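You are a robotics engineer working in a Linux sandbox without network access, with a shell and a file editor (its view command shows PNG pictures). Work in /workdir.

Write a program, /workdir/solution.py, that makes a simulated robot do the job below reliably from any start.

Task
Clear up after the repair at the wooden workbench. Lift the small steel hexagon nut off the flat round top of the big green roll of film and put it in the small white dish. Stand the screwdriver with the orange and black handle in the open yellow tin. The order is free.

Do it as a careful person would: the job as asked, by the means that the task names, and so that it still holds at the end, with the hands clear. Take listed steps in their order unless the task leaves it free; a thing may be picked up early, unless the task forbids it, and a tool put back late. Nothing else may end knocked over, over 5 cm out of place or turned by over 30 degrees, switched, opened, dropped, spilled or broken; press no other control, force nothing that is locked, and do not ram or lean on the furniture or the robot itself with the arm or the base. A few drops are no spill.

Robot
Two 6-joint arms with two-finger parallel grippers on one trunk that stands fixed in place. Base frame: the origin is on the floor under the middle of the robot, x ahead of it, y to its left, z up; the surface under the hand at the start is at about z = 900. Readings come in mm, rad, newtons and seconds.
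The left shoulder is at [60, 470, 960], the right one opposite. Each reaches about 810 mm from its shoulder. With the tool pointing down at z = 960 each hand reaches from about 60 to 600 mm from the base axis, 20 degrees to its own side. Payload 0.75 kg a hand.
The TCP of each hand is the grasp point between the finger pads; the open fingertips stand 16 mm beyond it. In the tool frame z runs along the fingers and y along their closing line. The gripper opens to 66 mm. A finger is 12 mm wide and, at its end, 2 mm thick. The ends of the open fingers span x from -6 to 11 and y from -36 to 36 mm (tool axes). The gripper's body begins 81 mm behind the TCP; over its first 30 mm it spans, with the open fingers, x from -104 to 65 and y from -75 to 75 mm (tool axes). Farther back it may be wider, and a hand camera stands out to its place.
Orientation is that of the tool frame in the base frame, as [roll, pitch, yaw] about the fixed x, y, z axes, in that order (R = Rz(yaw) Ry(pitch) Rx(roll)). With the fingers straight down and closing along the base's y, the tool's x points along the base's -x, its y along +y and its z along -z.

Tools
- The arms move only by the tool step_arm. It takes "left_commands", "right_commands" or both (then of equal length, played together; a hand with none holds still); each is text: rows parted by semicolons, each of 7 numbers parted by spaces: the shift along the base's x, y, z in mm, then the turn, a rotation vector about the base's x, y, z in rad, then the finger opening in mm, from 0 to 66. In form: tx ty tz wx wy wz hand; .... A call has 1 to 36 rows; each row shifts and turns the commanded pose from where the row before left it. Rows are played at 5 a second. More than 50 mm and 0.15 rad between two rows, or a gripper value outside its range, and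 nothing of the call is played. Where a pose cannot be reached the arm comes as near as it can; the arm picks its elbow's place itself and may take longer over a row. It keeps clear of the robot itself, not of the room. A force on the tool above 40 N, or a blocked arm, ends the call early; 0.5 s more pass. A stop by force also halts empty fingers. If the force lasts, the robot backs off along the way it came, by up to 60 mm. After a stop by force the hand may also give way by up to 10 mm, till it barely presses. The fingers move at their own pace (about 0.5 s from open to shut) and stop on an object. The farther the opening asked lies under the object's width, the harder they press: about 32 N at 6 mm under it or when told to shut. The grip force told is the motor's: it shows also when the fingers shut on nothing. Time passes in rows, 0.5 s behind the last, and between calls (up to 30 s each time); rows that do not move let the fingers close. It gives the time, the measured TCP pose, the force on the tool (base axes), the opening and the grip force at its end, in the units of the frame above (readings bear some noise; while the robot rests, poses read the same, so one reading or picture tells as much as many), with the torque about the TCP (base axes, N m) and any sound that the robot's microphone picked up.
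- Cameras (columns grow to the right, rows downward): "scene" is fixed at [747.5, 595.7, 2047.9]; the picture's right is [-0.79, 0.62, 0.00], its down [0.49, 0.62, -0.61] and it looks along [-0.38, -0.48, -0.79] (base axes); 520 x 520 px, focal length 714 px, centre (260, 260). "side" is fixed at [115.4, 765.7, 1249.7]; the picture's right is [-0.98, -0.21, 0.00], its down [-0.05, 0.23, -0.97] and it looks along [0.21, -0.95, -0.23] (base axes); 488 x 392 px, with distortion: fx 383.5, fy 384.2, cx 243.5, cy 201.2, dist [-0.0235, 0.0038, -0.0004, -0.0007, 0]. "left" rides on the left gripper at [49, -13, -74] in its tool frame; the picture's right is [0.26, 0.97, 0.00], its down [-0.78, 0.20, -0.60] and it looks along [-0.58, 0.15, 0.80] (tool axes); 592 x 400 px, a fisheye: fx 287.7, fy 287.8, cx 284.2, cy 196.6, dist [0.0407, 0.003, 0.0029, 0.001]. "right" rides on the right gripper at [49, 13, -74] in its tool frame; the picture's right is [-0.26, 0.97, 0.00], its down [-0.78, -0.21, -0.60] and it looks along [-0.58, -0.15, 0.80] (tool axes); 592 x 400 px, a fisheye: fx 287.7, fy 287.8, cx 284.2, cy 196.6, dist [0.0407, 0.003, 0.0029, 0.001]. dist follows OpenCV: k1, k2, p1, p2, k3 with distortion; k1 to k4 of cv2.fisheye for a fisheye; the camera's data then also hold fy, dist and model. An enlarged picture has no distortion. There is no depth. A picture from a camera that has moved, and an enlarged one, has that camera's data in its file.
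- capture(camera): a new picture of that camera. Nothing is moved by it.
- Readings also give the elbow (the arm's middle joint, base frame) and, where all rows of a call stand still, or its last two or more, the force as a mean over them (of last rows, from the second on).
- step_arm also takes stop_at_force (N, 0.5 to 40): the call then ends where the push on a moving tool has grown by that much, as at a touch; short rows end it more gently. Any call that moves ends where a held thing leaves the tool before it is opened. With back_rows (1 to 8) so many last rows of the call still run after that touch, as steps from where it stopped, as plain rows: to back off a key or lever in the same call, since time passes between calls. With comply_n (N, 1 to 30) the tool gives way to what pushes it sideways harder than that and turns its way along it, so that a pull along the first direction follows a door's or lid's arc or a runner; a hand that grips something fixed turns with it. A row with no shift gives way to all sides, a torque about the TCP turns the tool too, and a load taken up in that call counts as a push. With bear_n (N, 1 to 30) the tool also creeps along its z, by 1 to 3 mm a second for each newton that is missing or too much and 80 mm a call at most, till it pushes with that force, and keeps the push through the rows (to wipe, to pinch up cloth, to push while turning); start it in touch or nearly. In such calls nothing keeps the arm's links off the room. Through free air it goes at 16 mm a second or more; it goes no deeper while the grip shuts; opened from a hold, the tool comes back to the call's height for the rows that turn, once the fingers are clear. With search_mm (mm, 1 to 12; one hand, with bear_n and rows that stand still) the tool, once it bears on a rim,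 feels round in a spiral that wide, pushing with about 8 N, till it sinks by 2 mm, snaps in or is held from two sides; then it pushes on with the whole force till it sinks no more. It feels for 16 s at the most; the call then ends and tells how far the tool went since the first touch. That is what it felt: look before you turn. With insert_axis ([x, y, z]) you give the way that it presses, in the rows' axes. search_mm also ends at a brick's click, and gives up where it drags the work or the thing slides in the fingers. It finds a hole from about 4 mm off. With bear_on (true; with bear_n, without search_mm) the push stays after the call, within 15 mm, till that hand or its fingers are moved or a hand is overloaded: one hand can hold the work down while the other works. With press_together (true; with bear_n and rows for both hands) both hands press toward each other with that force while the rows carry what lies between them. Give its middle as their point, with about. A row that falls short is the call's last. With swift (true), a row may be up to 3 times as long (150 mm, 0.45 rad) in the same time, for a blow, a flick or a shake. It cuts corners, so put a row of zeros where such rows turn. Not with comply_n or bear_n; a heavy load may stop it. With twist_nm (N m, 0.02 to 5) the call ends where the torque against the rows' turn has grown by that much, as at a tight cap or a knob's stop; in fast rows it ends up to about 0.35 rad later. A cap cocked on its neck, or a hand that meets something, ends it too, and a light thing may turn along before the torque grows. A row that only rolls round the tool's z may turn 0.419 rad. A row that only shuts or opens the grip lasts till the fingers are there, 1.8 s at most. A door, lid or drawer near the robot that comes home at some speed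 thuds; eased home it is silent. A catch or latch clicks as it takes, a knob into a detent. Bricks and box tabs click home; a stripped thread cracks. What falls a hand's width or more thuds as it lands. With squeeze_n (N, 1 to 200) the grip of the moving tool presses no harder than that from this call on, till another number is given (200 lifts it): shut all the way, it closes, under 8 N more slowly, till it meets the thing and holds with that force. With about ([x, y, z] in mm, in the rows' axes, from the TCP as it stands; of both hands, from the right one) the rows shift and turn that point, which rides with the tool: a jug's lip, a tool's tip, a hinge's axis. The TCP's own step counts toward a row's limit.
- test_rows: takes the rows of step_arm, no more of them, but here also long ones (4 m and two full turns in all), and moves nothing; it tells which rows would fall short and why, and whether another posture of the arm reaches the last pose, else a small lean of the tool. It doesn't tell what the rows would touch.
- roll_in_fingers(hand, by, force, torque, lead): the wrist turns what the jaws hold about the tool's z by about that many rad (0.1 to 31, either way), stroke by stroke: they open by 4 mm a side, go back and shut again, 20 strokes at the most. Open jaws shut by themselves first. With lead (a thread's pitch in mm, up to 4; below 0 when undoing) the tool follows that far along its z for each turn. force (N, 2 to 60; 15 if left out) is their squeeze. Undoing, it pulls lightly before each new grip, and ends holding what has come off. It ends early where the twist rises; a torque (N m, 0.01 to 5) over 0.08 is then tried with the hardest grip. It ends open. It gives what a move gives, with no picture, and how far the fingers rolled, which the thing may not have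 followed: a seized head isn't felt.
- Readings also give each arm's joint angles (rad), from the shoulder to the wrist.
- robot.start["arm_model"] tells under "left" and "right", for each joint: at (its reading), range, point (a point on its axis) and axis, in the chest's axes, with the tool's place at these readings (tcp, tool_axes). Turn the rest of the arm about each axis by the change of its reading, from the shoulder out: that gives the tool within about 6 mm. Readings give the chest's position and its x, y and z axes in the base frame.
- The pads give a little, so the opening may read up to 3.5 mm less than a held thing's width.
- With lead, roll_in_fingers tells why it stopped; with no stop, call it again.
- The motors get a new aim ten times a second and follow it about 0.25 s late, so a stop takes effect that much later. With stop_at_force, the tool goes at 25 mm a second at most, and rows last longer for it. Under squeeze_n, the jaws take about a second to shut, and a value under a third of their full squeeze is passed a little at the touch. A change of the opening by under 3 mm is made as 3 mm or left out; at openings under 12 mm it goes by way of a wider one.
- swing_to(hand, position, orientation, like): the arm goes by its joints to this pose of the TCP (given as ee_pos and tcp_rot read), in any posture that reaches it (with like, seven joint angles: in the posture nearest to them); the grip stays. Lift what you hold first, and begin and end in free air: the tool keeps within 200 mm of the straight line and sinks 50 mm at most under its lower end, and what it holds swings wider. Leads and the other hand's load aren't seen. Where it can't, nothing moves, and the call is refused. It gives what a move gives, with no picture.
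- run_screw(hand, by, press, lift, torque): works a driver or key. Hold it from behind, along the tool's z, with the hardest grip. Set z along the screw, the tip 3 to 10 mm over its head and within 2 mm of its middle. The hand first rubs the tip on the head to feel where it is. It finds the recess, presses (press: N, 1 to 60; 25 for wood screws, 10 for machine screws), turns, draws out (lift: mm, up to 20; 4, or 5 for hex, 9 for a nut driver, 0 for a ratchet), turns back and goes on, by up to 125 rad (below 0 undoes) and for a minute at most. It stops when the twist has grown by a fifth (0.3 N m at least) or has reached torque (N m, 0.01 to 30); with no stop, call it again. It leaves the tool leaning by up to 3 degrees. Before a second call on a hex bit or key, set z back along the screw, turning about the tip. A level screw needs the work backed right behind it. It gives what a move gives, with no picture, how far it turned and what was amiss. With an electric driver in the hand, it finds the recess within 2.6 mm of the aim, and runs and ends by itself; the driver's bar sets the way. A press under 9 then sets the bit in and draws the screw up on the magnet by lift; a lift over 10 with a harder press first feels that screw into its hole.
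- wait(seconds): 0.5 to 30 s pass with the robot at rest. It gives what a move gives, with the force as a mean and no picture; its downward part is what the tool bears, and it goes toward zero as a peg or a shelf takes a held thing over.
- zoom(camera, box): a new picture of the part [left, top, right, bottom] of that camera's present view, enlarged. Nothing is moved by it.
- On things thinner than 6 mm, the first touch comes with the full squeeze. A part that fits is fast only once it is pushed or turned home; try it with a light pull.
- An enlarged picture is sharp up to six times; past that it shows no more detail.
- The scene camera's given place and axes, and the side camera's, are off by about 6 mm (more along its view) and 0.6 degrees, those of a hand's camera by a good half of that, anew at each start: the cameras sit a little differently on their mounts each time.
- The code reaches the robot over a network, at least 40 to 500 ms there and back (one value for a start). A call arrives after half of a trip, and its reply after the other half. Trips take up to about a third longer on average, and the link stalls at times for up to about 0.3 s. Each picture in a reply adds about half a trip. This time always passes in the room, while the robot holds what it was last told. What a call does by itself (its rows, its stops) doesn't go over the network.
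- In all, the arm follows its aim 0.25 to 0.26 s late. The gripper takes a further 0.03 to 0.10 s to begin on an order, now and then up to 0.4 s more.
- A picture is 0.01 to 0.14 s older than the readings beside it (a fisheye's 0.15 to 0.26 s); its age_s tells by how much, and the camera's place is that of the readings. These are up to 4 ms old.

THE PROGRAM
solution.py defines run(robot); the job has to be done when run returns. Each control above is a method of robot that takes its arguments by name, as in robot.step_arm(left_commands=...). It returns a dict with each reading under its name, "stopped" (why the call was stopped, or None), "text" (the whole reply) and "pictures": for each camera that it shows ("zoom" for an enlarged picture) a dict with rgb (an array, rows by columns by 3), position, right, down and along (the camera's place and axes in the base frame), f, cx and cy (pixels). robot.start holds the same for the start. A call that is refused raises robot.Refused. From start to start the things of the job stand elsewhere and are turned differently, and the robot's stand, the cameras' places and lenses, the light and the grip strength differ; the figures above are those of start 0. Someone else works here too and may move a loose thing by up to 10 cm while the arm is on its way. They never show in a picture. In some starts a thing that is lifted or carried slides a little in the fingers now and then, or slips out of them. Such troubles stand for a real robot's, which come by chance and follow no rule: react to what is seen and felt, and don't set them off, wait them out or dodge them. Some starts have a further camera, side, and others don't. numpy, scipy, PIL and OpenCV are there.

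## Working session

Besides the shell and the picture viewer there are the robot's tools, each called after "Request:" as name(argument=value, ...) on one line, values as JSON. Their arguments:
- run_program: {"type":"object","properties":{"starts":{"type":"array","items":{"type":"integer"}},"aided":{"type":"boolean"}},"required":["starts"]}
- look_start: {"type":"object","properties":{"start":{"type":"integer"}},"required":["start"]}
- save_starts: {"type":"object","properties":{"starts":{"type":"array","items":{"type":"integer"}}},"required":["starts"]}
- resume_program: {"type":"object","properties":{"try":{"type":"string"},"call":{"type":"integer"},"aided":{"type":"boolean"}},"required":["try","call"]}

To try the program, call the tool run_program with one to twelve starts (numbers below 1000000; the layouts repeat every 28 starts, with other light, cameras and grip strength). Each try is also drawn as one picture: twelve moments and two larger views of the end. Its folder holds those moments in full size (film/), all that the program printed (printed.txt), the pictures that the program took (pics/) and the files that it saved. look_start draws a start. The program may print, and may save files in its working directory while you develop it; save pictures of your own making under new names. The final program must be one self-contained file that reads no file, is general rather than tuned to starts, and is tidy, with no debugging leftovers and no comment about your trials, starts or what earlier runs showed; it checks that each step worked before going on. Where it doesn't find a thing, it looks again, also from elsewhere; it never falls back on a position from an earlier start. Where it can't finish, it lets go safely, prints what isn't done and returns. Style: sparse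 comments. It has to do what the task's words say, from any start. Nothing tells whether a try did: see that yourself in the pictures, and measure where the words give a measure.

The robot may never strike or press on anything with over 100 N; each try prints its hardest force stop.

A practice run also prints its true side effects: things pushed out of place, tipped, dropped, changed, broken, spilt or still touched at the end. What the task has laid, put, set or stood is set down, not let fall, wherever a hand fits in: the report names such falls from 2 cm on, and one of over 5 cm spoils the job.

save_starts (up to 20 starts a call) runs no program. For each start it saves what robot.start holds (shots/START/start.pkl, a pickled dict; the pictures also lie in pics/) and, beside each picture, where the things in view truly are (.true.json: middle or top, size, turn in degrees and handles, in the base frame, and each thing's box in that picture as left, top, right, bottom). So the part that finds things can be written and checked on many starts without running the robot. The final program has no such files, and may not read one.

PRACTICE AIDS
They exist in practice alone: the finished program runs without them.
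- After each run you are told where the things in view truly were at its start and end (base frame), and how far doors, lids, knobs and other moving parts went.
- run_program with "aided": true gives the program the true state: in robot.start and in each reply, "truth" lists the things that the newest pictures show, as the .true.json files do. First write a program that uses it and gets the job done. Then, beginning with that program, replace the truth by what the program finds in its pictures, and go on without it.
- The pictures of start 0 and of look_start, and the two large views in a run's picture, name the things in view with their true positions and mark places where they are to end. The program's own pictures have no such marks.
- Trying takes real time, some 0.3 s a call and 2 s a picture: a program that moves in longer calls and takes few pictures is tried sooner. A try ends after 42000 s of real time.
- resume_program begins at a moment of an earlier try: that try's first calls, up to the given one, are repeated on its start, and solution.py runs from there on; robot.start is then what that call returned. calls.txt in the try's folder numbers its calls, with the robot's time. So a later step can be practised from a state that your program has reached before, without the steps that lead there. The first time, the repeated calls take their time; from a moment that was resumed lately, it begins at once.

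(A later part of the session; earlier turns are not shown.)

```bash
cd /workdir && cat src/b_vision.py
```

```text
# ---------------------------------------------------------------- pictures

WOOD_TINT = np.array([0.245, 0.35])


def camera_pose(picture):
    axes = np.array([picture["right"], picture["down"], picture["along"]], float).T
    return Pose(np.array(picture["position"], float), Rotation.from_matrix(axes).as_matrix())


def colour_maps(rgb):
    """A map from 0 to 1 for each kind of colour; the bench's wood sets the white balance."""
    log = np.log(rgb + 4)
    tint = np.dstack([log[..., 0] - log[..., 1], log[..., 1] - log[..., 2], log[..., 1]])
    flat = tint[::3, ::3].reshape(-1, 3)
    woody = flat[(np.abs(flat[:, :2] - WOOD_TINT) < [0.14, 0.2]).all(1) & (flat[:, 2] > 3.8)]
    wood = np.median(woody, 0) if len(woody) > 0.02 * len(flat) else np.array([*WOOD_TINT, 4.8])
    red, yellow, light = np.moveaxis(tint - wood + [*WOOD_TINT, 0], -1, 0).astype(np.float32)
    warm = red + yellow
    grey = ramp(warm, 0.4, 0.25) * ramp(red, -0.3, -0.2) * ramp(yellow, -0.2, -0.1)
    maps = {
        "wood": ramp(warm, 0.28, 0.42) * ramp(red, 0.05, 0.13) * ramp(red, 0.42, 0.35) * ramp(yellow, 0.75, 0.6),
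        "orange": ramp(red, 0.27, 0.38) * ramp(yellow, 0.22, 0.35) * ramp(yellow, 1.0, 0.8),
        "yellow": ramp(yellow - 1.5 * red, 0.15, 0.35) * ramp(yellow, 0.25, 0.4) * ramp(red, -0.1, 0),
        "film": ramp(yellow, 0.45, 0.75) * ramp(red, -0.05, -0.2),
        "pale": grey * ramp(red, 0, -0.05) * ramp(yellow, 0, 0.05) * ramp(light, -0.6, -0.3),
        "white": grey * ramp(light, -0.4, -0.1),
        "black": grey * ramp(light, 0.1, -0.15),
        "steel": ramp(warm, 0.45, 0.25),
        "hollow": np.maximum(ramp(red, 0.15, 0.05) * ramp(light, 0.25, 0), ramp(light, -0.2, -0.5)),
        "dark": ramp(light, 0.1, -0.6),
    }
    maps["tin"] = np.maximum(maps["yellow"], 0.6 * maps["white"])
    maps["cap"] = np.maximum(maps["orange"], 0.6 * ramp(red, 0.05, 0.15) * (1 - maps["yellow"]))
    maps["core"] = np.maximum(ramp(warm, 0.25, 0.45), ramp(light, -0.6, -0.9))
    return maps


def sample(image, pixels):
    flat = np.clip(pixels.reshape(-1, 2) - 0.5, -9, 9999).astype(np.float32)
    padded = np.resize(flat, (len(flat) // 512 + 1, 512, 2)) if len(flat) else np.zeros((1, 1, 2), np.float32)
    values = cv2.remap(image, padded, None, cv2.INTER_LINEAR, borderValue=0)
    return values.reshape(-1, *image.shape[2:])[:len(flat)].reshape(*pixels.shape[:-1], *image.shape[2:])


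class View:
    """A picture and its camera's pose.

    doubt is the covariance of that pose's error: in height, and in tilt about the pivot.
    """

    def __init__(self, picture, pose, pivot=ORIGIN, doubt=np.zeros((3, 3))):
        self.picture, self.pose, self.pivot, self.doubt = picture, pose, pivot, doubt
        self.rgb = cv2.GaussianBlur(picture["rgb"].astype(np.float32), (0, 0), 0.7)
        self.maps = colour_maps(self.rgb)
        self.free = np.ones(self.rgb.shape[:2], np.float32)
        if picture.get("model") == "fisheye":
            rows, columns = np.indices(self.free.shape)
            self.free[np.hypot(columns - picture["cx"], rows - picture["cy"]) > 1.12 * picture["f"]] = 0

    def project(self, points):
        p = self.picture
        x, y, z = np.moveaxis(self.pose.local(points), -1, 0)
        if p.get("model") == "fisheye":
            off = np.hypot(x, y) + 1e-9
            angle = np.minimum(np.arctan2(off, z), 1.6)
            gain = angle * np.polyval([*p["dist"][::-1], 1], angle ** 2) / off
        else:
            gain = 1 / np.maximum(z, 1e-3)
            if "dist" in p:
                gain = gain * np.polyval([*p["dist"][1::-1], 1], np.minimum((x * x + y * y) * gain ** 2, 2))
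        return np.stack([p["cx"] + p["f"] * gain * x, p["cy"] + p.get("fy", p["f"]) * gain * y], -1)

    def shows(self, colour, points):
        pixels = self.project(points)
        return sample(self.free, pixels) * (sample(self.maps[colour], pixels) if colour else 1)

    def hide(self, points):
        hull = cv2.convexHull(np.clip(self.project(points), -5000, 5000).astype(np.int32))
        cv2.fillConvexPoly(self.free, hull, 0)
        cv2.polylines(self.free, [hull], True, 0, 5)

    def correction(self, error):
        rot = turn(np.array([*error[1:], 0.0]))
        return Pose(self.pivot + error[0] * Z - rot @ self.pivot, rot)

    def adopt(self, found):
        self.pose, self.doubt = self.correction(found.error) @ self.pose, found.doubt
        self.pivot = self.pivot + found.error[0] * Z


# ---------------------------------------------------------------- shapes
# A shape has patches (colour, points, least share) for the search, and for the fit an outline:
# pieces of (colour, points, tangents, directions into that colour) as seen from an eye.

def straight_edge(colour, a, b, inside, count):
    points = np.linspace(a, b, count + 2)[1:-1]
    return colour, points, np.tile(unit(b - a), (count, 1)), unit(inside - points)


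def ring_edge(colour, radius, z, eye, outward=0, upward=0, facing=0, count=48):
    out = circle(1, 0, count)
    points = out * radius + z * Z
    keep = facing * np.sum(out * (eye - points), 1) >= 0
    return colour, points[keep], np.cross(Z, out)[keep], (outward * out + upward * Z)[keep]


def limb_edge(colour, profile, heights, eye):
    radius = np.interp(heights, *profile)
    slope = np.interp(heights + 0.5, *profile) - np.interp(heights - 0.5, *profile)
    cos = (radius + slope * (eye[2] - heights)) / max(norm(eye[:2]), 1e-6)
    keep = np.abs(cos) < 1
    angle = np.arccos(cos[keep])
    out = heading(bearing(eye) + np.r_[angle, -angle])
    radius, slope, heights = (np.tile(v[keep], 2)[:, None] for v in (radius, slope, heights))
    points, normals = out * radius + heights * Z, unit(out - slope * Z)
    return colour, points, unit(np.cross(normals, points - eye)), -normals


class Upright:
    """A round thing that stands on its origin."""
    rests = np.eye(3)[None]
    level = BENCH
    spread = [12, 12, 0, 0, 0, 0]
    hollow = True

    def hidden(self, points, eye):
        rise = np.clip((self.height - 0.5 - points[..., 2]) / (eye[..., 2] - points[..., 2]), 0, 1)
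        way = (eye - points)[..., :2]
        along = np.clip(-np.sum(points[..., :2] * way, -1) / (np.sum(way * way, -1) + 1e-9), 0, rise)
        return (norm(points[..., :2] + along[..., None] * way) < self.radius - 3) & (rise > 0)

    def gap(self, points):
        out, up = norm(points[..., :2]) - self.radius, points[..., 2] - self.height
        if self.hollow:
            out = np.abs(out + 1.5) - 1.5
        return np.hypot(np.maximum(out, 0), np.maximum(up, 0)) + np.minimum(np.maximum(out, up), 0)


class Roll(Upright):
    name = "film roll"
    radius, height, core = 100.0, 130.0, 42.5
    hollow = False
    patches = [("core", circle(28, 130, 8), 0.7),
               ("pale", np.vstack([circle(58, 130, 16), circle(85, 130, 20)]), 0.7),
               ("film", np.vstack([circle(100, z, 24) for z in (45, 90)]), 0.0)]

    def outline(self, eye):
        return [ring_edge("pale", self.radius - 0.5, self.height, eye, outward=-1, count=72),
                ring_edge("pale", self.core, self.height, eye, outward=1),
                ring_edge("film", self.radius, 0, eye, upward=1, facing=1),
                limb_edge("film", ([0, 130], [100, 100]), np.linspace(15, 115, 8), eye)]


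class Dish(Upright):
    name = "dish"
    radius, height, floor = 39.3, 30.0, 4.0
    patches = [("white", np.vstack([circle(12, 30, 4), circle(30, 30, 12)]), 0.7),
               ("wood", circle(54, 0, 24), 0.35)]

    def outline(self, eye):
        return [ring_edge("white", self.radius, self.height, eye, outward=-1, facing=-1),
                ring_edge("white", 36.5, 1, eye, outward=-1, facing=1),
                limb_edge("white", ([0, 30], [37.5, 39.3]), np.linspace(8, 26, 3), eye)]


class Tin(Upright):
    name = "tin"
    radius, height, floor, mouth = 41.0, 105.0, 3.0, 39.5
    patches = [("hollow", np.vstack([circle(12, 105, 4), circle(29, 105, 12)]), 0.55),
               ("wood", circle(58, 0, 24), 0.3),
               ("tin", np.vstack([circle(41, z, 24) for z in (25, 50, 72)]), 0.0)]

    def outline(self, eye):
        return [ring_edge("dark", self.mouth, self.height, eye, outward=-1),
                ring_edge("tin", self.radius, 88, eye, upward=-1, facing=1, count=32),
                ring_edge("tin", self.radius, 4, eye, upward=1, facing=1, count=32),
                limb_edge("tin", ([0, 105], [41, 41]), np.linspace(12, 80, 8), eye)]


class Driver:
    """The screwdriver; its z runs from its middle to its tip, and its x points down where it lies."""
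    name = "screwdriver"
    half = 102.0
    rests = about(Z, round_angles(48)) @ about(Y, np.pi / 2)
    level = BENCH + 15.5
    spread = [12, 12, 0.7, 0, 0, 0.2]
    profile = ([-102, -100, -96, -92, -50, -35, -24, -16, -7, -1, 1, 98, 102],
               [0, 9, 14.5, 16.3, 16.2, 14.6, 12.6, 12.3, 13.3, 11.5, 3, 3, 0])
    patches = [("black", combinations([0], [-6, 6], [-72, -60, -48, -36]), 0.4),
               ("cap", combinations([0], [-5, 5], [-16, -8]), 0.2),
               ("cap", combinations([0], [-8, 0, 8], [-97, -92]), 0.2),
               ("wood", combinations([12], [-32, 32], [-80, -55, -30, 30, 60]), 0.0),
               ("steel", np.linspace(20 * Z, 95 * Z, 8), 0.0)]

    def hidden(self, points, eye):
        return np.False_

    def gap(self, points):
        z = points[..., 2]
        return np.hypot(norm(points[..., :2]), np.maximum(np.abs(z) - 95, 0)) - np.where(z < 5, 17, 4)

    def outline(self, eye):
        pieces = [limb_edge("orange", self.profile, np.r_[np.arange(-101.5, -93, 0.7), -90, -87], eye),
                  limb_edge("black", self.profile, np.arange(-80., -27, 3), eye),
                  limb_edge("orange", self.profile, np.arange(-20., 0, 2.5), eye),
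                  limb_edge("steel", self.profile, np.arange(8., 85, 6), eye),
                  limb_edge("black", self.profile, np.r_[89., 93, 97, 100, 101], eye),
                  ring_edge("orange", 16.2, -84, eye, upward=-1, facing=1, count=24),
                  ring_edge("orange", 12.6, -24, eye, upward=1, facing=1, count=24)]
        seen = []
        for colour, points, tangents, inward in pieces:
            ray = points[:, None] + unit(eye - points)[:, None] * np.arange(4, 150, 4)[:, None]
            keep = (norm(ray[..., :2]) > np.interp(ray[..., 2], *self.profile) - 0.5).all(1)
            seen.append((colour, points[keep], tangents[keep], inward[keep]))
        return seen


class Nut:
    """It lies on its origin, with a corner toward its x."""
    name = "nut"
    radius, height, bore = 9.24, 8.0, 4.25
    spread = [2, 2, 0.3, 0, 0, 0.1]

    def face(self, eye, count=4):
        top = circle(self.radius, self.height, 6)
        return [ring_edge(None, self.bore, self.height, eye, outward=1, count=3 * count),
                *(straight_edge(None, top[k - 1], top[k], ORIGIN, count) for k in range(6))]

    def outline(self, eye):
        foot = circle(self.radius, 0, 6)
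        near = [k for k in range(6) if unit(foot[k - 1] + foot[k]) @ unit(eye - foot[k]) > 0.2]
        return self.face(eye) + [straight_edge(None, foot[k - 1], foot[k], ORIGIN, 3) for k in near]


class Fingers:
    """The two fingers, in the tool frame."""
    spread = [4, 4, 4, 0.004, 0.004, 0.004]
    corners = np.array([[-21.5, 5, -40], [-1.4, -0.6, 16], [8.1, -0.6, 16], [8.1, 2.05, 16], [17.3, 21.1, -29]])

    def __init__(self, opening):
        self.opening = opening

    def outline(self, eye):
        pieces = []
        for sign in (-1, 1):
            a, b, c, d, e = (self.corners + self.opening / 2 * Y) * [1, sign, 1]
            inside = (a + d + e) / 3
            pieces += [straight_edge("black", a, b, inside, 16), straight_edge("black", b, c, inside, 6),
                       straight_edge("black", d, e, inside, 14)]
        return pieces

    def sections(self):
        """The four corners of each finger at some distances from its end."""
        back = np.array([0, 8, 16, 26, 36, 45, 56, 76, 97])
        xs = np.interp(back, [0, 56], [-1.4, -22]), np.interp(back, [0, 45, 52, 97], [8.1, 17.3, 26, 21])
        ys = np.interp(back, [0, 56], [-0.6, 5]), np.interp(back, [0, 56], [2.05, 26.5])
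        finger = np.stack([np.stack([x, y + self.opening / 2, 16 - back], -1) for x in xs for y in ys], 1)
        return np.stack([finger, finger * [1, -1, 1]])


ROLL, DISH, TIN, DRIVER, NUT = Roll(), Dish(), Tin(), Driver(), Nut()


# ---------------------------------------------------------------- finding

Fit = namedtuple("Fit", "pose error doubt support seen")


def edge_gaps(view, pieces, pixels, normals, width):
    """How far the picture's edges lie from these outline pixels, which were found and which are in view."""
    offsets = np.arange(-int(2 * width) - 4, int(2 * width) + 5) / 2
    lines = pixels[:, None] + offsets[:, None] * normals[:, None]
    rgb, free = sample(view.rgb, lines), sample(view.free, lines) > 0.99
    edge = norm(rgb[:, 5:-3] - rgb[:, 3:-5]) * (free[:, :-8] & free[:, 8:])
    ends = np.cumsum([0] + [len(piece[1]) for piece in pieces])
    for piece, a, b in zip(pieces, ends, ends[1:]):
        if piece[0]:
            inside = sample(view.maps[piece[0]], lines[a:b])
            edge[a:b] *= ramp(inside[:, :-8] - inside[:, 8:], 0.1, 0.4)
    offsets = offsets[4:-4]
    pick = np.argmax(edge * np.exp(-0.5 * (offsets / width) ** 2), 1)
    around = edge * (np.abs(offsets - offsets[pick][:, None]) <= 1)
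    shown = free[:, free.shape[1] // 2]
    return around @ offsets / (around.sum(1) + 1e-9), shown & (edge.max(1) > 3), shown


def fit(view, shape, pose, spread=None, reach=10.0, rough=0.5):
    """Draws the shape's outline onto the picture's edges.

    The unknowns are the shape's shift and turn, which may stray by about spread, and the view's error.
    """
    def seen_at(x):
        return view.correction(x[6:]).inverse() @ Pose(pose.pos + x[:3], turn(x[3:6]) @ pose.rot)

    prior = np.diag(np.r_[shape.spread if spread is None else spread, ORIGIN])
    prior[6:, 6:] = np.linalg.cholesky(view.doubt + 1e-12 * np.eye(3))
    scale = view.picture["f"] / norm(pose.pos - view.pose.pos)
    noise = np.hypot(0.5, rough * scale)
    state = np.zeros(9)
    for width in np.geomspace(max(reach * scale, 3 * noise), 2 * noise, 7):
        at = seen_at(prior @ state)
        pieces = shape.outline(at.local(view.pose.pos))
        points, tangents, inward = (np.vstack([piece[k] for piece in pieces]) for k in (1, 2, 3))
        pixels = view.project(at.place(points))
        normals = unit(view.project(at.place(points + 0.1 * tangents)) - pixels)[:, ::-1] * [1, -1]
        normals *= np.sign(np.sum(normals * (pixels - view.project(at.place(points + 0.1 * inward))), 1))[:, None]
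        gap, good, shown = edge_gaps(view, pieces, pixels, normals, width)
        if good.sum() < 8:
            return Fit(pose, ORIGIN, view.doubt, 0.0, 0.0)
        nudged = [view.project(seen_at(prior @ (state + 0.01 * step)).place(points)) for step in np.eye(9)]
        slopes = np.sum((np.array(nudged) - pixels) * normals, 2).T / 0.01
        change = np.zeros(9)
        for tolerance in np.array([1, 0.6, 0.4, 0.4]) * width:
            weight = good / (1 + ((gap - slopes @ change) / tolerance) ** 2) ** 2 * min(1, 40 / good.sum()) / noise ** 2
            left = np.linalg.inv(slopes.T @ (slopes * weight[:, None]) + np.eye(9))
            change = left @ (slopes.T @ (weight * gap) - state)
        state += change
    x = prior @ state
    support = np.sum(good & (np.abs(gap - slopes @ change) < 1.5 * noise)) / shown.sum()
    return Fit(Pose(pose.pos + x[:3], turn(x[3:6]) @ pose.rot), x[6:], (prior @ left @ prior.T)[6:, 6:],
               support, shown.mean())


def colour_match(view, shape, poses, patches):
    """How well the patches' colours show with the shape at each of these poses."""
    score = np.ones(len(poses.pos))
    for colour, points, least in patches:
        live = np.flatnonzero(score)
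        at = poses.pick(live)
        pixels = view.project(at.place(points))
        shown = sample(view.free, pixels) * ~shape.hidden(points[None], at.inverse().place(view.pose.pos)[:, None])
        share = (np.sum(sample(view.maps[colour], pixels) * shown, 1) + 0.25) / (shown.sum(1) + 0.5)
        score[live] *= (share + 0.3) / 1.3 * (share >= least)
    return score


def search(view, shape, poses, spread=None):
    """The best fit that can be reached from one of these poses, or None."""
    score = colour_match(view, shape, poses, shape.patches)
    best, merit = None, 0
    for _ in range(4):
        if not score.any():
            break
        pose = poses.pick(np.argmax(score))
        score[(norm(poses.pos - pose.pos) < 20) & (norm(poses.rot[..., 2] - pose.rot[:, 2]) < 0.25)] = 0
        found = fit(view, shape, pose, spread)
        at = view.correction(found.error).inverse() @ found.pose
        match = colour_match(view, shape, at.pick(None), shape.patches)[0]
        if found.support * match > merit:
            best, merit = found, found.support * match
    return best


def resting_poses(view, shape, near, reach):
    """Poses on the bench at which the shape's first patch would fall on its colour."""
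    line = np.arange(-reach, reach + 1, 5.0 if reach < 200 else 7.0)
    spots = combinations(near[0] + line, near[1] + line, [shape.level])
    colour, points, _ = shape.patches[0]
    middles = shape.rests @ points.mean(0)
    spots = spots[(spots[:, 0] > 180) & (view.shows(colour, spots + middles[0, 2] * Z) > 0.5)]
    places = (spots[:, None] - middles * [1, 1, 0]).reshape(-1, 3)
    return Pose(places, np.tile(shape.rests, (len(spots), 1, 1)))


def match_nut(view, near, reach, allowed):
    """Looks for the nut's hexagon and bore on the level of near, at the places allowed."""
    step = 0.5
    line = np.arange(-reach - 12, reach + 12 + step / 2, step)
    spots = combinations(near[0] + line, near[1] + line, [near[2]]).reshape(len(line), len(line), 3)
    pixels = view.project(spots + NUT.height * Z)
    flat = np.log(sample(view.rgb, pixels) + 20)
    dx, dy = np.gradient(cv2.GaussianBlur(flat, (0, 0), 0.8), step, axis=(0, 1))
    power = np.sum(dx * dx + dy * dy, 2) + 0.04 ** 2
    free = cv2.erode(sample(view.free, pixels), np.ones((5, 5)))
    fields = [(f.sum(2) / power * free).astype(np.float32) for f in (dx * dx - dy * dy, 2 * dx * dy)]
    points, tangents = (np.vstack([piece[k] for piece in NUT.face(Z, 12)]) for k in (1, 2))
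    allowed = allowed(spots)
    best, merit = None, 0
    for rot in about(Z, round_angles(8) / 6):
        cells = tuple(np.round((points @ rot.T)[:, :2] / step + 20).astype(int).T)
        score = 0
        for field, wave in zip(fields, (np.cos, np.sin)):
            stencil = np.zeros((41, 41), np.float32)
            np.add.at(stencil, cells, -wave(2 * bearing(tangents @ rot.T)) / len(points))
            score = score + cv2.filter2D(field, -1, stencil, borderType=cv2.BORDER_CONSTANT) * allowed
        if score.max() > merit:
            best, merit = Pose(spots.reshape(-1, 3)[np.argmax(score)], rot), score.max()
    return best, merit
```

```bash
cd /workdir && cat src/c_arm.py
```

```text
# ---------------------------------------------------------------- arms

UPPER_ARM, FOREARM, HAND, CRANK = 305.94, 300.0, 199.7, np.arctan2(60, 300)
LOWEST = np.array([-1.7, -1.3, 0.42, -3.02, 0.2, -3.02])
HIGHEST = np.array([1.7, 1.2, 3.0, 3.02, 2.18, 3.02])
PARKED = np.array([0, -0.34, 1.58, 0, 1.9, 0])
SHOULDER_PLAY = 0.03
WIDE = 66.0
BODY = np.vstack([combinations([-40, 0, 35], np.linspace(-75, 75, 7), [-81, -125]),
                  combinations([-104, -70], [-30, 0, 30], [-95, -150]),
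                  combinations([50, 65], [-25, 0, 25], [-66])])
LINK_RADIUS = 40.0

Load = namedtuple("Load", "shape pose width")


class Arm:
    """One arm. Poses given to it are true ones: it allows for the error that its camera has shown."""

    def __init__(self, robot, side):
        self.robot, self.side = robot, side
        self.shoulder = np.array([60, 470 if side == "left" else -470, 960.0])
        self.read(robot.start)
        self.aim, self.rising = self.joints, 0.0
        self.opening, self.load, self.refuge = WIDE, None, None
        self.error, self.doubt, self.looked_from = Pose(ORIGIN, np.eye(3)), np.zeros((3, 3)), np.full(6, np.inf)
        self.mount, self.mount_support = self.reading.inverse() @ camera_pose(robot.start["pictures"][side]), 0.5

    def read(self, reply):
        rot = Rotation.from_euler("xyz", reply[self.side + "_tcp_rot"]).as_matrix()
        self.reading = Pose(np.array(reply[self.side + "_ee_pos"], float), rot)
        self.joints = self.solve(self.reading)
        self.width = reply[self.side + "_gripper_width"]

    @property
    def tool(self):
        return self.corrected(self.reading)

    def corrected(self, pose):
        return Pose(pose.pos + self.error.pos, self.error.rot @ pose.rot)

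    def joints_for(self, pose):
        return self.solve(Pose(pose.pos - self.error.pos, self.error.rot.T @ pose.rot))

    def chain(self, q):
        waist = about(Z, q[..., 0])
        elbow = self.shoulder + UPPER_ARM * (waist @ about(Y, q[..., 1] + CRANK))[..., 2]
        fore = waist @ about(Y, q[..., 1] + q[..., 2])
        wrist = elbow + FOREARM * fore[..., 2]
        rot = fore @ about(Z, q[..., 3]) @ about(Y, q[..., 4]) @ about(Z, q[..., 5])
        return elbow, wrist, Pose(wrist + HAND * rot[..., 2], rot)

    def solve(self, pose):
        wrist = pose.pos - HAND * pose.rot[..., 2] - self.shoulder
        bend = np.arccos(np.clip((norm(wrist) ** 2 - UPPER_ARM ** 2 - FOREARM ** 2) / (2 * UPPER_ARM * FOREARM), -1, 1))
        lean = np.arctan2(norm(wrist[..., :2]), wrist[..., 2]) \
            - np.arctan2(FOREARM * np.sin(bend), UPPER_ARM + FOREARM * np.cos(bend))
        m = about(Y, -lean - bend) @ about(Z, -bearing(wrist)) @ pose.rot
        return np.stack([bearing(wrist), lean - CRANK, bend + CRANK, np.arctan2(m[..., 1, 2], m[..., 0, 2]),
                         np.arccos(np.clip(m[..., 2, 2], -1, 1)), np.arctan2(m[..., 2, 1], -m[..., 2, 0])], -1)

    def parts(self, q, opening):
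        """Points of the arm in these postures, their radii and the clearance that each should have."""
        elbow, wrist, tool = self.chain(q)
        hand = np.vstack([Fingers(opening).sections().reshape(-1, 3), BODY])
        links = [a + share * (b - a) for a, b in ((elbow, self.shoulder), (wrist, elbow)) for share in (0, 0.2, 0.4, 0.6)]
        points = np.concatenate([self.corrected(tool).place(hand), np.stack(links, 1)], 1)
        wanted = np.minimum(1 + 0.28 * (16 - hand[:, 2]), 25)
        return points, np.r_[np.zeros(len(hand)), np.full(8, LINK_RADIUS)], np.r_[wanted, np.full(8, 25)]

    def send(self, rows):
        for first in range(0, len(rows), 36):
            text = ";".join(" ".join(f"{v:.5f}" for v in (*row, self.opening)) for row in rows[first:first + 36])
            reply = self.robot.step_arm(**{self.side + "_commands": text})
            self.read(reply)
            if reply["stopped"]:
                self.aim, self.rising = self.joints, 0.0
                raise Trouble(f"the {self.side} arm was stopped: {reply['stopped']}")

    def steer(self, aims, pace):
        poses = self.chain(aims)[2]
        turns = turn_vector(poses.rot[1:] @ np.swapaxes(poses.rot[:-1], 1, 2))
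        effort = np.max([norm(np.diff(poses.pos, axis=0)) / pace, norm(turns) / 0.1,
                         np.abs(np.diff(aims, axis=0)).max(1) / 0.08], 0)
        done = np.r_[0, np.cumsum(effort + 1e-9)]
        marks = np.linspace(0, done[-1], int(done[-1]) + 2)
        poses = self.chain(np.stack([np.interp(marks, done, joint) for joint in aims.T], 1))[2]
        rows = np.hstack([np.diff(poses.pos, axis=0), turn_vector(poses.rot[1:] @ np.swapaxes(poses.rot[:-1], 1, 2))])
        self.aim = aims[-1]
        self.send([*rows, np.zeros(6)])

    def follow(self, path, pace):
        """Leads the joints along path. Friction holds the shoulder back wherever it turns round."""
        rising = [self.rising]
        for change in np.diff(path[:, 1]):
            rising.append(np.clip(rising[-1] - change / 0.02, 0, 1))
        aims = path + self.aim - path[0]
        aims[:, 1] -= SHOULDER_PLAY * (np.array(rising) - self.rising)
        self.rising = rising[-1]
        self.steer(aims, pace)

    def move(self, goal, within=np.inf, pace=12.0):
        """Goes straight to goal, then takes up what the soft joints have left."""
        start, share = self.tool, np.linspace(0, 1, 40)[:, None]
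        line = Pose(start.pos + share * (goal.pos - start.pos), turn(share * turn_vector(goal.rot @ start.rot.T)) @ start.rot)
        path = self.joints_for(line)
        inside = (path >= np.minimum(LOWEST, path[0]) - 1e-3) & (path <= np.maximum(HIGHEST, path[0]) + 1e-3)
        if not inside.all() or np.abs(np.diff(path, axis=0)).max() > 0.3:
            raise Trouble(f"the {self.side} arm can't go straight there")
        self.follow(path, pace)
        for _ in range(4):
            if norm(self.tool.pos - goal.pos) < within:
                break
            self.steer(np.stack([self.aim, self.aim + path[-1] - self.joints]), pace)

    def grip(self, opening):
        self.opening = opening
        self.send(np.zeros((2, 6)))

    def look(self):
        """A view from the hand's camera; the empty fingers show where exactly that camera sits."""
        view = View(self.robot.capture(camera=self.side)["pictures"][self.side], self.mount)
        fingers = Fingers(self.width)
        if self.width > 50 and not self.load and self.mount_support < 0.95:
            found = fit(view, fingers, Pose(ORIGIN, np.eye(3)), reach=9, rough=0.15)
            if found.support > self.mount_support:
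                view.pose = self.mount = found.pose.inverse() @ self.mount
                self.mount_support = found.support
        for finger in fingers.sections():
            for k in range(len(finger) - 1):
                view.hide(finger[k:k + 2].reshape(-1, 3))
        moved = min(norm(self.joints - self.looked_from), 1)
        view.pose, view.pivot = self.tool @ self.mount, self.tool.pos
        view.doubt = self.doubt + np.diag([0.7 + 4 * moved, 0.01 + 0.05 * moved, 0.01 + 0.05 * moved]) ** 2
        return view

    def learn_error(self, view):
        tool = view.pose @ self.mount.inverse()
        self.error = Pose(tool.pos - self.reading.pos, tool.rot @ self.reading.rot.T)
        self.doubt, self.looked_from = view.doubt, self.joints
```

```bash
cd /workdir && cat src/d_job.py
```

```text
# ---------------------------------------------------------------- the bench

SURE = 0.6
SPOTS = combinations([400, 600], [-280, -80, 120, 300], [BENCH])

Plan = namedtuple("Plan", "cost arm goal way")
NO_PLAN = Plan(np.inf, None, None, None)


def cheapest(plans):
    return min(plans, key=lambda plan: plan.cost, default=NO_PLAN)


def downward(azimuth, pitch):
    return about(Z, azimuth) @ about(Y, np.pi - pitch)


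class Bench:
    """What is known to stand where, and the looking and the moving that go by it."""

    def __init__(self, robot):
        self.robot = robot
        self.arms = Arm(robot, "left"), Arm(robot, "right")
        self.at, self.doubt, self.in_scene = {}, {}, {}
        self.scene = self.view = self.active = None

    def gap(self, points):
        gaps = [shape.gap(pose.local(points)) for shape, pose in self.at.items() if shape is not NUT]
        return np.min([points[..., 2] - BENCH, *gaps], 0)

    def room(self, arm, q, opening):
        """The least share that any part of the arm has of the clearance that it should have."""
        points, radii, wanted = arm.parts(q, opening)
        return np.min((self.gap(points) - radii) / wanted, 1)

    def choose(self, arm, goals, ways, cost, opening, also=()):
        """The best of these goals, each to be come at from its way off."""
        stations = [arm.joints_for(goals.shifted(by)) for by in (0, ways / 4, ways, *also)]
        margins = np.min([np.minimum(q - LOWEST, HIGHEST - q) for q in stations], 0)
        torn = np.ptp(stations, axis=0).max(1) > 1.5
        cost = cost + np.sum(ramp(margins, 0.45, 0) ** 2 * [1, 1, 4, 2, 1.5, 2], 1) + 0.15 * norm(stations[2] - arm.joints)
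        cost[(margins.min(1) < 0.05) | torn] = np.inf
        live = np.argsort(cost)[:400]
        live = live[np.isfinite(cost[live])]
        if not len(live):
            return NO_PLAN
        room = np.min([self.room(arm, q[live], opening) for q in stations], 0)
        cost = np.where(room < 0.4, np.inf, cost[live] + 5 * ramp(room, 1, 0))
        best = live[np.argmin(cost)]
        return Plan(cost.min(), arm, goals.pick(best), ways[best])

    def swing(self, arm, q):
        """Goes to that posture by the joints, in as low an arc as clears everything."""
        if np.any(q < LOWEST) or np.any(q > HIGHEST):
            raise Trouble(f"the {arm.side} arm doesn't reach there")
        share = np.linspace(0, 1, 60)
        direct = arm.joints + np.outer(share, q - arm.joints)
        run = np.r_[0, np.cumsum(norm(np.diff(arm.chain(direct)[2].pos, axis=0)))]
        best, most = None, -np.inf
        for arc in (0, 0.06, 0.12, 0.2, 0.3, 0.45, 0.6):
            path = direct - arc * np.outer(np.sin(np.pi * share) ** 0.6, np.eye(6)[1])
            points, radii, _ = arm.parts(path, max(arm.width, arm.opening))
            gap = np.min(self.gap(points) - radii, 1)
            if arm.load and arm.load.shape is DRIVER:
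                axis = (arm.corrected(arm.chain(path)[2]) @ arm.load.pose).place(np.linspace(-100 * Z, 100 * Z, 9))
                gap = np.minimum(gap, self.gap(axis).min(1) - 10)
            needed = np.minimum(40, np.minimum(gap[0] + 0.3 * run, gap[-1] + 0.3 * (run[-1] - run)) - 8)
            if np.min(gap - needed) > most:
                best, most = path, np.min(gap - needed)
            if most >= 0:
                break
        if most < -20:
            raise Trouble(f"the {arm.side} arm has no free way")
        arm.follow(best, 22.0 if arm.load else 32.0)

    def withdraw(self, arm):
        if arm.refuge:
            refuge, arm.refuge = arm.refuge, None
            arm.move(refuge, pace=15.0)

    def park(self, arm):
        self.withdraw(arm)
        if norm(arm.joints - PARKED) > 0.15:
            self.swing(arm, PARKED)

    def travel(self, arm, goal):
        for other in self.arms:
            if other is not arm:
                self.park(other)
        self.withdraw(arm)
        self.active = arm
        self.swing(arm, arm.joints_for(goal))

    def held(self, shape):
        return any(arm.load and arm.load.shape is shape for arm in self.arms)

    def locate(self, view, shape, guess, reach):
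        found = fit(view, shape, guess) if guess and abs(guess.pos[2] - shape.level) < 8 else None
        if not found or found.support < 0.75:
            near, reach = (guess.pos, reach) if guess else ((500, 0), 480)
            other = search(view, shape, resting_poses(view, shape, near, reach))
            if other and (not found or other.support > found.support + 0.05):
                found = other
        return found if found and found.support > SURE and found.seen > 0.15 else None

    def watch(self):
        """The scene camera tells roughly where things are, and closely how far they have been moved."""
        picture = self.robot.capture(camera="scene")["pictures"]["scene"]
        self.scene = View(picture, camera_pose(picture))
        for shape in (ROLL, TIN, DISH, DRIVER):
            before = self.in_scene.get(shape)
            found = None if self.held(shape) else self.locate(self.scene, shape, before, 160)
            if not found:
                continue
            pose, known = found.pose, self.at.get(shape)
            self.in_scene[shape] = pose
            if not known:
                self.at[shape], self.doubt[shape] = pose, 35
            elif before and norm(pose.pos - before.pos) > 12 and norm(before.pos - known.pos) < norm(pose.pos - known.pos):
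                self.at[shape], self.doubt[shape] = pose.shifted(known.pos - before.pos), 35

    def hold_in_view(self, arm, view):
        """Measures how the screwdriver lies in the fingers and leaves it out of the view."""
        doubt, view.doubt, view.pose = view.doubt, np.zeros((3, 3)), arm.mount
        spread = [5, 2, 5, 0.1, 0.2, 0.1]
        found = fit(view, DRIVER, arm.load.pose, spread, reach=8)
        if found.support < 0.75:
            x, z, swing = combinations(np.arange(-45, 46, 5), np.arange(-20, 21, 5), np.radians(np.arange(-50, 51, 5))).T
            slid = Pose(np.outer(x, X) + np.outer(z, Z), about(Y, swing)) @ arm.load.pose
            found = max(found, search(view, DRIVER, slid, spread) or found, key=lambda f: f.support)
        if found.support > 0.45:
            arm.load = arm.load._replace(pose=found.pose)
        for a, b, radius in ((-104, 2, 19), (0, 102, 4)):
            view.hide(arm.load.pose.place(np.vstack([circle(radius, z, 12) for z in (a, b)])))
        view.doubt, view.pose = doubt, arm.tool @ arm.mount
        return found.support > 0.45

    def sight(self, arm, target, reach=140):
        """Takes a picture from the hand and brings the map and the hand's error up to date."""
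        self.view = view = arm.look()
        if arm.load and arm.load.shape is DRIVER and not self.hold_in_view(arm, view):
            raise Trouble("the screwdriver doesn't show in the fingers")
        seen = False
        for shape in sorted((ROLL, TIN, DISH, DRIVER), key=lambda s: s is target):
            known = self.at.get(shape)
            if self.held(shape) or shape is not target and known and norm(known.pos - view.pivot) > 450:
                continue
            found = self.locate(view, shape, known, reach if shape is target else 120)
            if not found or shape is not target and found.seen < 0.35:
                continue
            view.adopt(found)
            doubt = 3 + 0.1 * norm((found.pose.pos - view.pivot)[:2]) + 10 * (1 - found.seen)
            if shape is target or not known or doubt < self.doubt[shape] \
                    or norm(found.pose.pos - known.pos) > doubt + self.doubt[shape]:
                self.at[shape], self.doubt[shape] = found.pose, doubt
            seen = shape is target
        if target is NUT:
            seen = self.sight_nut(view, reach)
        arm.learn_error(view)
        return seen

    def sight_nut(self, view, reach):
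        if reach < 30:
            places = [(self.at[NUT].pos, reach, lambda spots: 1)]
        else:
            roll, dish = self.at[ROLL].pos, self.at[DISH].pos
            ahead = view.pose.rot[:, 2]
            below = view.pose.pos + ahead * (view.pose.pos[2] - BENCH) / max(-ahead[2], 0.7)
            places = [(dish + DISH.floor * Z, 30, lambda spots: norm((spots - dish)[..., :2]) < 31),
                      (roll + ROLL.height * Z, 95, lambda spots: abs(norm((spots - roll)[..., :2]) - 69) < 30),
                      (np.r_[below[:2], BENCH], 180, lambda spots: self.gap(spots + 12 * Z) > 6)]
        for near, reach, allowed in places:
            pose, merit = match_nut(view, near, reach, allowed)
            if merit > 0.3:
                found = fit(view, NUT, pose, reach=1.5, rough=0.2)
                view.adopt(found)
                self.at[NUT] = found.pose
                return True
        return False

    def overlook(self, spot, arms):
        azimuth, pitch, back = combinations(round_angles(24), np.radians(np.arange(-45, 50, 7.5)), [120, 170, 220]).T
        rot = downward(azimuth, pitch)
        goals = Pose(spot + 20 * rot[..., 0] - back[:, None] * rot[..., 2], rot)
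        slant = 1 - unit((goals @ arms[0].mount).pos - spot)[:, 2]
        cost = np.where(goals.pos[:, 2] < BENCH + 165, np.inf, 6 * slant + np.abs(back - 170) / 100)
        return cheapest(self.choose(arm, goals, -10 * rot[..., 2], cost + 0.5 * (arm is not self.active), WIDE) for arm in arms)

    def find(self, shape, near=None):
        """Looks from above where the thing was last known, and from there on all over the bench."""
        arms = [arm for arm in self.arms if arm.load] or self.arms
        if shape not in self.at:
            self.watch()
        if shape in self.at:
            near = self.at[shape].pos + getattr(shape, "height", 0) * Z
        spots = list(SPOTS) if near is None else [near, *sorted(SPOTS, key=lambda spot: norm(spot - near))]
        for _ in range(len(spots) + 2):
            spot = spots.pop(0) if spots else SPOTS[0]
            plan = self.overlook(spot, arms)
            if np.isinf(plan.cost):
                continue
            self.travel(plan.arm, plan.goal)
            if self.sight(plan.arm, shape, 480):
                if norm((self.at[shape].pos - spot)[:2]) < 110:
                    return
                spots.insert(0, self.at[shape].pos + getattr(shape, "height", 0) * Z)
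        raise Trouble(f"the {shape.name} isn't to be seen")

    def track(self, arm, shape):
        before = self.at[shape]
        if not self.sight(arm, shape, 15 if shape is NUT else 140):
            raise Trouble(f"the {shape.name} isn't where it was")
        if shape is NUT:
            sixths = np.round(turn_vector(before.rot @ self.at[NUT].rot.T)[2] / (np.pi / 3))
            self.at[NUT] = Pose(self.at[NUT].pos, about(Z, sixths * np.pi / 3) @ self.at[NUT].rot)
        now = self.at[shape]
        if norm(now.pos - before.pos) > 30 or norm(turn_vector(now.rot @ before.rot.T)) > 0.35:
            raise Trouble(f"the {shape.name} has been moved")

    def close_in(self, shape, plan, stages, within):
        """Comes to the plan's goal by stages, looking at the thing again before each."""
        arm, grip = plan.arm, self.at[shape].inverse() @ plan.goal
        self.travel(arm, plan.goal.shifted(plan.way))
        self.watch()
        for stage in stages:
            self.track(arm, shape)
            goal = self.at[shape] @ grip
            if self.room(arm, arm.joints_for(goal.pick(None)), arm.width)[0] < 0.1:
                raise Trouble(f"there is no longer room at the {shape.name}")
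            arm.refuge = goal.shifted(plan.way)
            if stage == 0 and norm(goal.pos - arm.tool.pos) < 1.5 * within:
                return
            arm.move(goal.shifted(stage * plan.way), within * (1 + 10 * stage))


# ---------------------------------------------------------------- the job

PAD = 3.4
TIPS = combinations([-1.4, 8.1], [0], [16])
LEAN = np.radians(20)


def lowered(rot, point, to, lowest, level):
    """Tool poses that bring point over to, with the lowest of the given points on that level."""
    pos = to - rot @ point
    pos[:, 2] = level - np.min(rot[:, 2] @ lowest.T, 1)
    return Pose(pos, rot)


def driver_grips(places, pitches, flips):
    """Tool poses in the screwdriver's frame, and their costs."""
    place, pitch, roll, flip = combinations(places, np.radians(pitches), np.radians([-16, -8, 0, 8, 16]), flips).T
    rot = about(Z, roll) @ about(Y, np.pi / 2 - pitch) @ about(Z, flip)
    pos = np.outer(place, Z) - PAD * rot[..., 0] - (6 + 18 * np.abs(roll))[:, None] * rot[..., 2]
    return Pose(pos, rot), np.abs(place + 58) / 30 + 2 * (pitch - 0.15) ** 2 + 12 * roll ** 2


class Job(Bench):
    def holder(self):
        return next((arm for arm in self.arms if arm.load), None)

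    def check_hold(self, arm):
        if arm.load and arm.width < min(0.6 * arm.load.width, arm.load.width - 2):
            shape, pose, _ = arm.load
            self.at[shape], self.doubt[shape], arm.load = arm.tool @ pose, 100, None
            raise Trouble(f"the {shape.name} has slipped out")

    def take(self, shape, plan, opening, within, widths):
        arm = plan.arm
        self.withdraw(arm)
        arm.grip(opening)
        self.close_in(shape, plan, [0.3, 0, 0, 0], within)
        arm.grip(0)
        if not widths[0] < arm.width < widths[1]:
            arm.grip(opening)
            raise Trouble(f"the fingers have missed the {shape.name}")
        arm.load = Load(shape, arm.tool.inverse() @ self.at.pop(shape), arm.width)
        self.in_scene.pop(shape, None)
        self.withdraw(arm)
        self.check_hold(arm)
        return arm

    def release(self, arm, opening):
        self.check_hold(arm)
        shape, pose, _ = arm.load
        self.at[shape], self.doubt[shape], arm.load = arm.tool @ pose, 10, None
        arm.grip(opening)
        self.withdraw(arm)

    def plan_nut_grasp(self, arm):
        nut = self.at[NUT]
        flat, skew, pitch = combinations(round_angles(6), [-0.2, 0, 0.2], np.radians(np.arange(-45, 46, 5))).T
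        rot = nut.rot @ downward(flat + skew, pitch)
        goals = lowered(rot, np.array([PAD, 0, 13]), nut.pos, TIPS, nut.pos[2] + 1)
        cost = 8 * skew ** 2 + 3 * pitch ** 2 + 3 * (1 - unit((goals @ arm.mount).pos - nut.pos)[:, 2])
        return self.choose(arm, goals, -80 * rot[..., 2], cost + 3 * (arm is not self.active), 40)

    def plan_nut_down(self, arm, centre, offsets):
        azimuth, pitch, k = combinations(round_angles(24), np.radians(np.arange(-40, 41, 8)), range(len(offsets))).T
        rot, offset, nut = downward(azimuth, pitch), offsets[k.astype(int)], arm.load.pose
        corners = nut.place(np.vstack([circle(NUT.radius, z, 6) for z in (0, NUT.height)]))
        goals = lowered(rot, corners.mean(0), centre + offset, np.vstack([TIPS, corners]), centre[2] + 2)
        cost = norm(offset) / 15 + pitch ** 2 + 8 * (1 - (rot @ nut.rot)[:, 2, 2])
        return self.choose(arm, goals, -90 * rot[..., 2], cost, 28)

    def clear_nut(self):
        arm = self.holder()
        if not arm:
            self.find(DISH)
            if ROLL not in self.at:
                self.find(ROLL)
            in_dish = lambda: norm((self.at[NUT].pos - self.at[DISH].pos)[:2]) < DISH.radius
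            if not (self.sight_nut(self.view, 480) and in_dish()):
                self.find(NUT, self.at[ROLL].pos + ROLL.height * Z - 40 * X)
            if in_dish():
                return True
            plan = cheapest(self.plan_nut_grasp(arm) for arm in self.arms)
            if np.isinf(plan.cost):
                raise Trouble("no hand gets at the nut")
            arm = self.take(NUT, plan, 40, 1.5, (6, 21))
        offsets = np.vstack([ORIGIN, circle(8, 0, 6), circle(15, 0, 8)])
        plan = self.plan_nut_down(arm, self.at[DISH].pos + DISH.floor * Z, offsets)
        if np.isinf(plan.cost):
            raise Trouble("the hand doesn't get into the dish")
        self.close_in(DISH, plan, [0.5, 0.1, 0], 1.5)
        self.release(arm, arm.width + 12)
        arm.grip(WIDE)
        return False

    def plan_standing(self, arm, held):
        side, spin = combinations(round_angles(12), round_angles(24)).T
        rot = about(Z, side) @ about(Y, LEAN) @ about(Z, spin) @ about(X, np.pi)
        tips = self.at[TIN].pos - 20 * heading(side) + (TIN.floor + 2) * Z
        goals = Pose(tips - DRIVER.half * rot[..., 2], rot) @ held.inverse()
        ways = 20 * heading(side) + (TIN.height + 25) * Z
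        return self.choose(arm, goals, ways, 4 * goals.rot[:, 2, 1] ** 2, WIDE, [-90 * goals.rot[..., 2]])

    def plan_direct_grasp(self, arm, lying):
        plans = []
        for pitch in np.arange(-30, 41, 10):
            grips, cost = driver_grips([-58, -45], [pitch], [0])
            goals = lying @ grips
            plan = self.choose(arm, goals, -100 * goals.rot[..., 2], cost, 58)
            if np.isfinite(plan.cost):
                plans.append(plan._replace(cost=plan.cost + self.plan_standing(arm, plan.goal.inverse() @ lying).cost))
        return cheapest(plans)

    def plan_any_grasp(self, arm):
        grips, cost = driver_grips([-80, -58, -38, -12, 15], np.arange(-50, 51, 5), [0, np.pi])
        goals = self.at[DRIVER] @ grips
        return self.choose(arm, goals, -100 * goals.rot[..., 2], cost, 58)

    def bare(self, points):
        return np.max([view.shows("wood", points) for view in (self.scene, self.view)], 0) > 0.5

    def lay_driver_down(self, arm):
        """Lays it on bare wood, if it can where it is easy to take for the tin."""
        x, y, yaw, roll = combinations(np.arange(340, 600, 35), np.arange(-260, 200, 35), round_angles(18), [-0.25, 0, 0.25]).T
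        lying = Pose(np.stack([x, y, np.full_like(x, DRIVER.level + 2)], 1), about(Z, yaw) @ about(Y, np.pi / 2))
        patch = lying.place(combinations([DRIVER.level + 2 - BENCH], [-40, 0, 40], np.linspace(-130, 130, 9)))
        free = self.bare(patch).all(1) & (self.gap(patch + 40 * Z).min(1) > 30)
        lying, roll = lying.pick(free), roll[free]
        goals = lying @ Pose(ORIGIN, about(Z, roll)) @ arm.load.pose.inverse()
        again = lying @ driver_grips([-58], [10], [0])[0].pick(2)
        taker = min(self.arms, key=lambda a: norm(a.shoulder - self.at[TIN].pos))
        q = taker.joints_for(again)
        cost = 12 * goals.rot[:, 2, 1] ** 2 + 8 * np.sum(ramp(np.minimum(q - LOWEST, HIGHEST - q), 0.6, 0) ** 2, 1) \
            + 4 * ramp(self.gap(again.place(BODY) - 40 * Z).min(1), 50, 0)
        plan = self.choose(arm, goals, np.tile(60 * Z, (len(cost), 1)), cost, 58, [-100 * goals.rot[..., 2]])
        if np.isinf(plan.cost):
            raise Trouble("there is no free place for the screwdriver")
        self.travel(arm, plan.goal.shifted(plan.way))
        arm.refuge = plan.goal.shifted(plan.way)
        arm.move(plan.goal.shifted(15 * Z), 4)
        arm.move(plan.goal, 2)
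        arm.refuge = plan.goal.shifted(-100 * plan.goal.rot[:, 2])
        self.release(arm, 58)

    def face_tin(self, arm, hover):
        """Goes to a pose near hover from which the tin's rim shows past the fingers and the handle."""
        offsets = combinations(np.arange(-120, 121, 30), np.arange(-120, 121, 30), [10, 50])
        goals = Pose(hover.pos + offsets, np.tile(hover.rot, (len(offsets), 1, 1)))
        rim = (arm.tool @ goals.inverse() @ self.at[TIN]).place(circle(TIN.radius, TIN.height, 24))
        shown = self.view.shows(None, rim).mean(1)
        plan = self.choose(arm, goals, 0 * offsets, norm(offsets) / 60 + 8 * ramp(shown, 0.6, 0), arm.width)
        self.travel(arm, plan.goal if np.isfinite(plan.cost) else hover)

    def standing(self):
        """Whether the last view shows the screwdriver upright with its tip in the tin."""
        side, lean, off = combinations(round_angles(36), np.radians(np.arange(12, 38, 4)), [0, 12, 24, 35]).T
        rot = about(Z, side) @ about(Y, lean) @ about(X, np.pi)
        tips = self.at[TIN].pos - off[:, None] * heading(side) + TIN.floor * Z
        found = search(self.view, DRIVER, Pose(tips - DRIVER.half * rot[..., 2], rot), [8, 8, 3, 0.1, 0.1, 0.1])
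        if not found or found.support < 0.45:
            return False
        tip = found.pose.place(DRIVER.half * Z) - self.at[TIN].pos
        if found.pose.rot[2, 2] > -0.7 or norm(tip[:2]) > TIN.radius + 20 or tip[2] > 30:
            return False
        self.at[DRIVER] = found.pose
        return True

    def stand_driver(self):
        arm = self.holder()
        if not arm:
            self.find(TIN)
            if self.standing():
                return True
            self.find(DRIVER)
            plan = cheapest(self.plan_direct_grasp(arm, self.at[DRIVER]) for arm in self.arms)
            if plan.cost > 8:
                plan = cheapest([plan._replace(cost=plan.cost - 5), *(self.plan_any_grasp(arm) for arm in self.arms)])
            if np.isinf(plan.cost):
                raise Trouble("no hand gets at the screwdriver")
            arm = self.take(DRIVER, plan, 58, 2.5, (2, 40))
        self.sight(arm, None)
        plan = self.plan_standing(arm, arm.load.pose)
        if np.isinf(plan.cost) or arm.load.pose.rot[0, 2] > -0.6 or arm.load.pose.inverse().pos[2] > -25:
            self.lay_driver_down(arm)
            return False
        self.face_tin(arm, plan.goal.shifted(plan.way))
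        self.watch()
        self.track(arm, TIN)
        plan = self.plan_standing(arm, arm.load.pose)
        if np.isinf(plan.cost):
            raise Trouble("the hand doesn't get over the tin")
        standing = self.at[TIN].inverse() @ plan.goal @ arm.load.pose
        self.travel(arm, plan.goal.shifted(plan.way))
        for stage in (0.55, 0.12, 0):
            self.sight(arm, TIN)
            goal = self.at[TIN] @ standing @ arm.load.pose.inverse()
            arm.refuge = goal.shifted(plan.way)
            arm.move(goal.shifted(stage * plan.way), 2 + 20 * stage)
        arm.refuge = goal.shifted(-90 * goal.rot[:, 2])
        self.release(arm, WIDE)
        self.sight(arm, TIN)
        return self.standing()

    def recover(self):
        for arm in self.arms:
            try:
                self.check_hold(arm)
            except Trouble as why:
                print(why)
            self.withdraw(arm)
            if not arm.load and arm.opening < WIDE:
                arm.grip(WIDE)

    def attempt(self, step):
        for _ in range(8):
            try:
                self.recover()
                if step():
                    return True
            except (Trouble, self.robot.Refused) as why:
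                print(f"Trying again: {why}")
        return False


def run(robot):
    job = Job(robot)
    for arm in job.arms:
        job.park(arm)
    job.watch()
    for step, what in ((job.clear_nut, "the nut is in the dish"), (job.stand_driver, "the screwdriver stands in the tin")):
        print("Done:" if job.attempt(step) else "Not done:", what)
    for arm in job.arms:
        job.park(arm)
```

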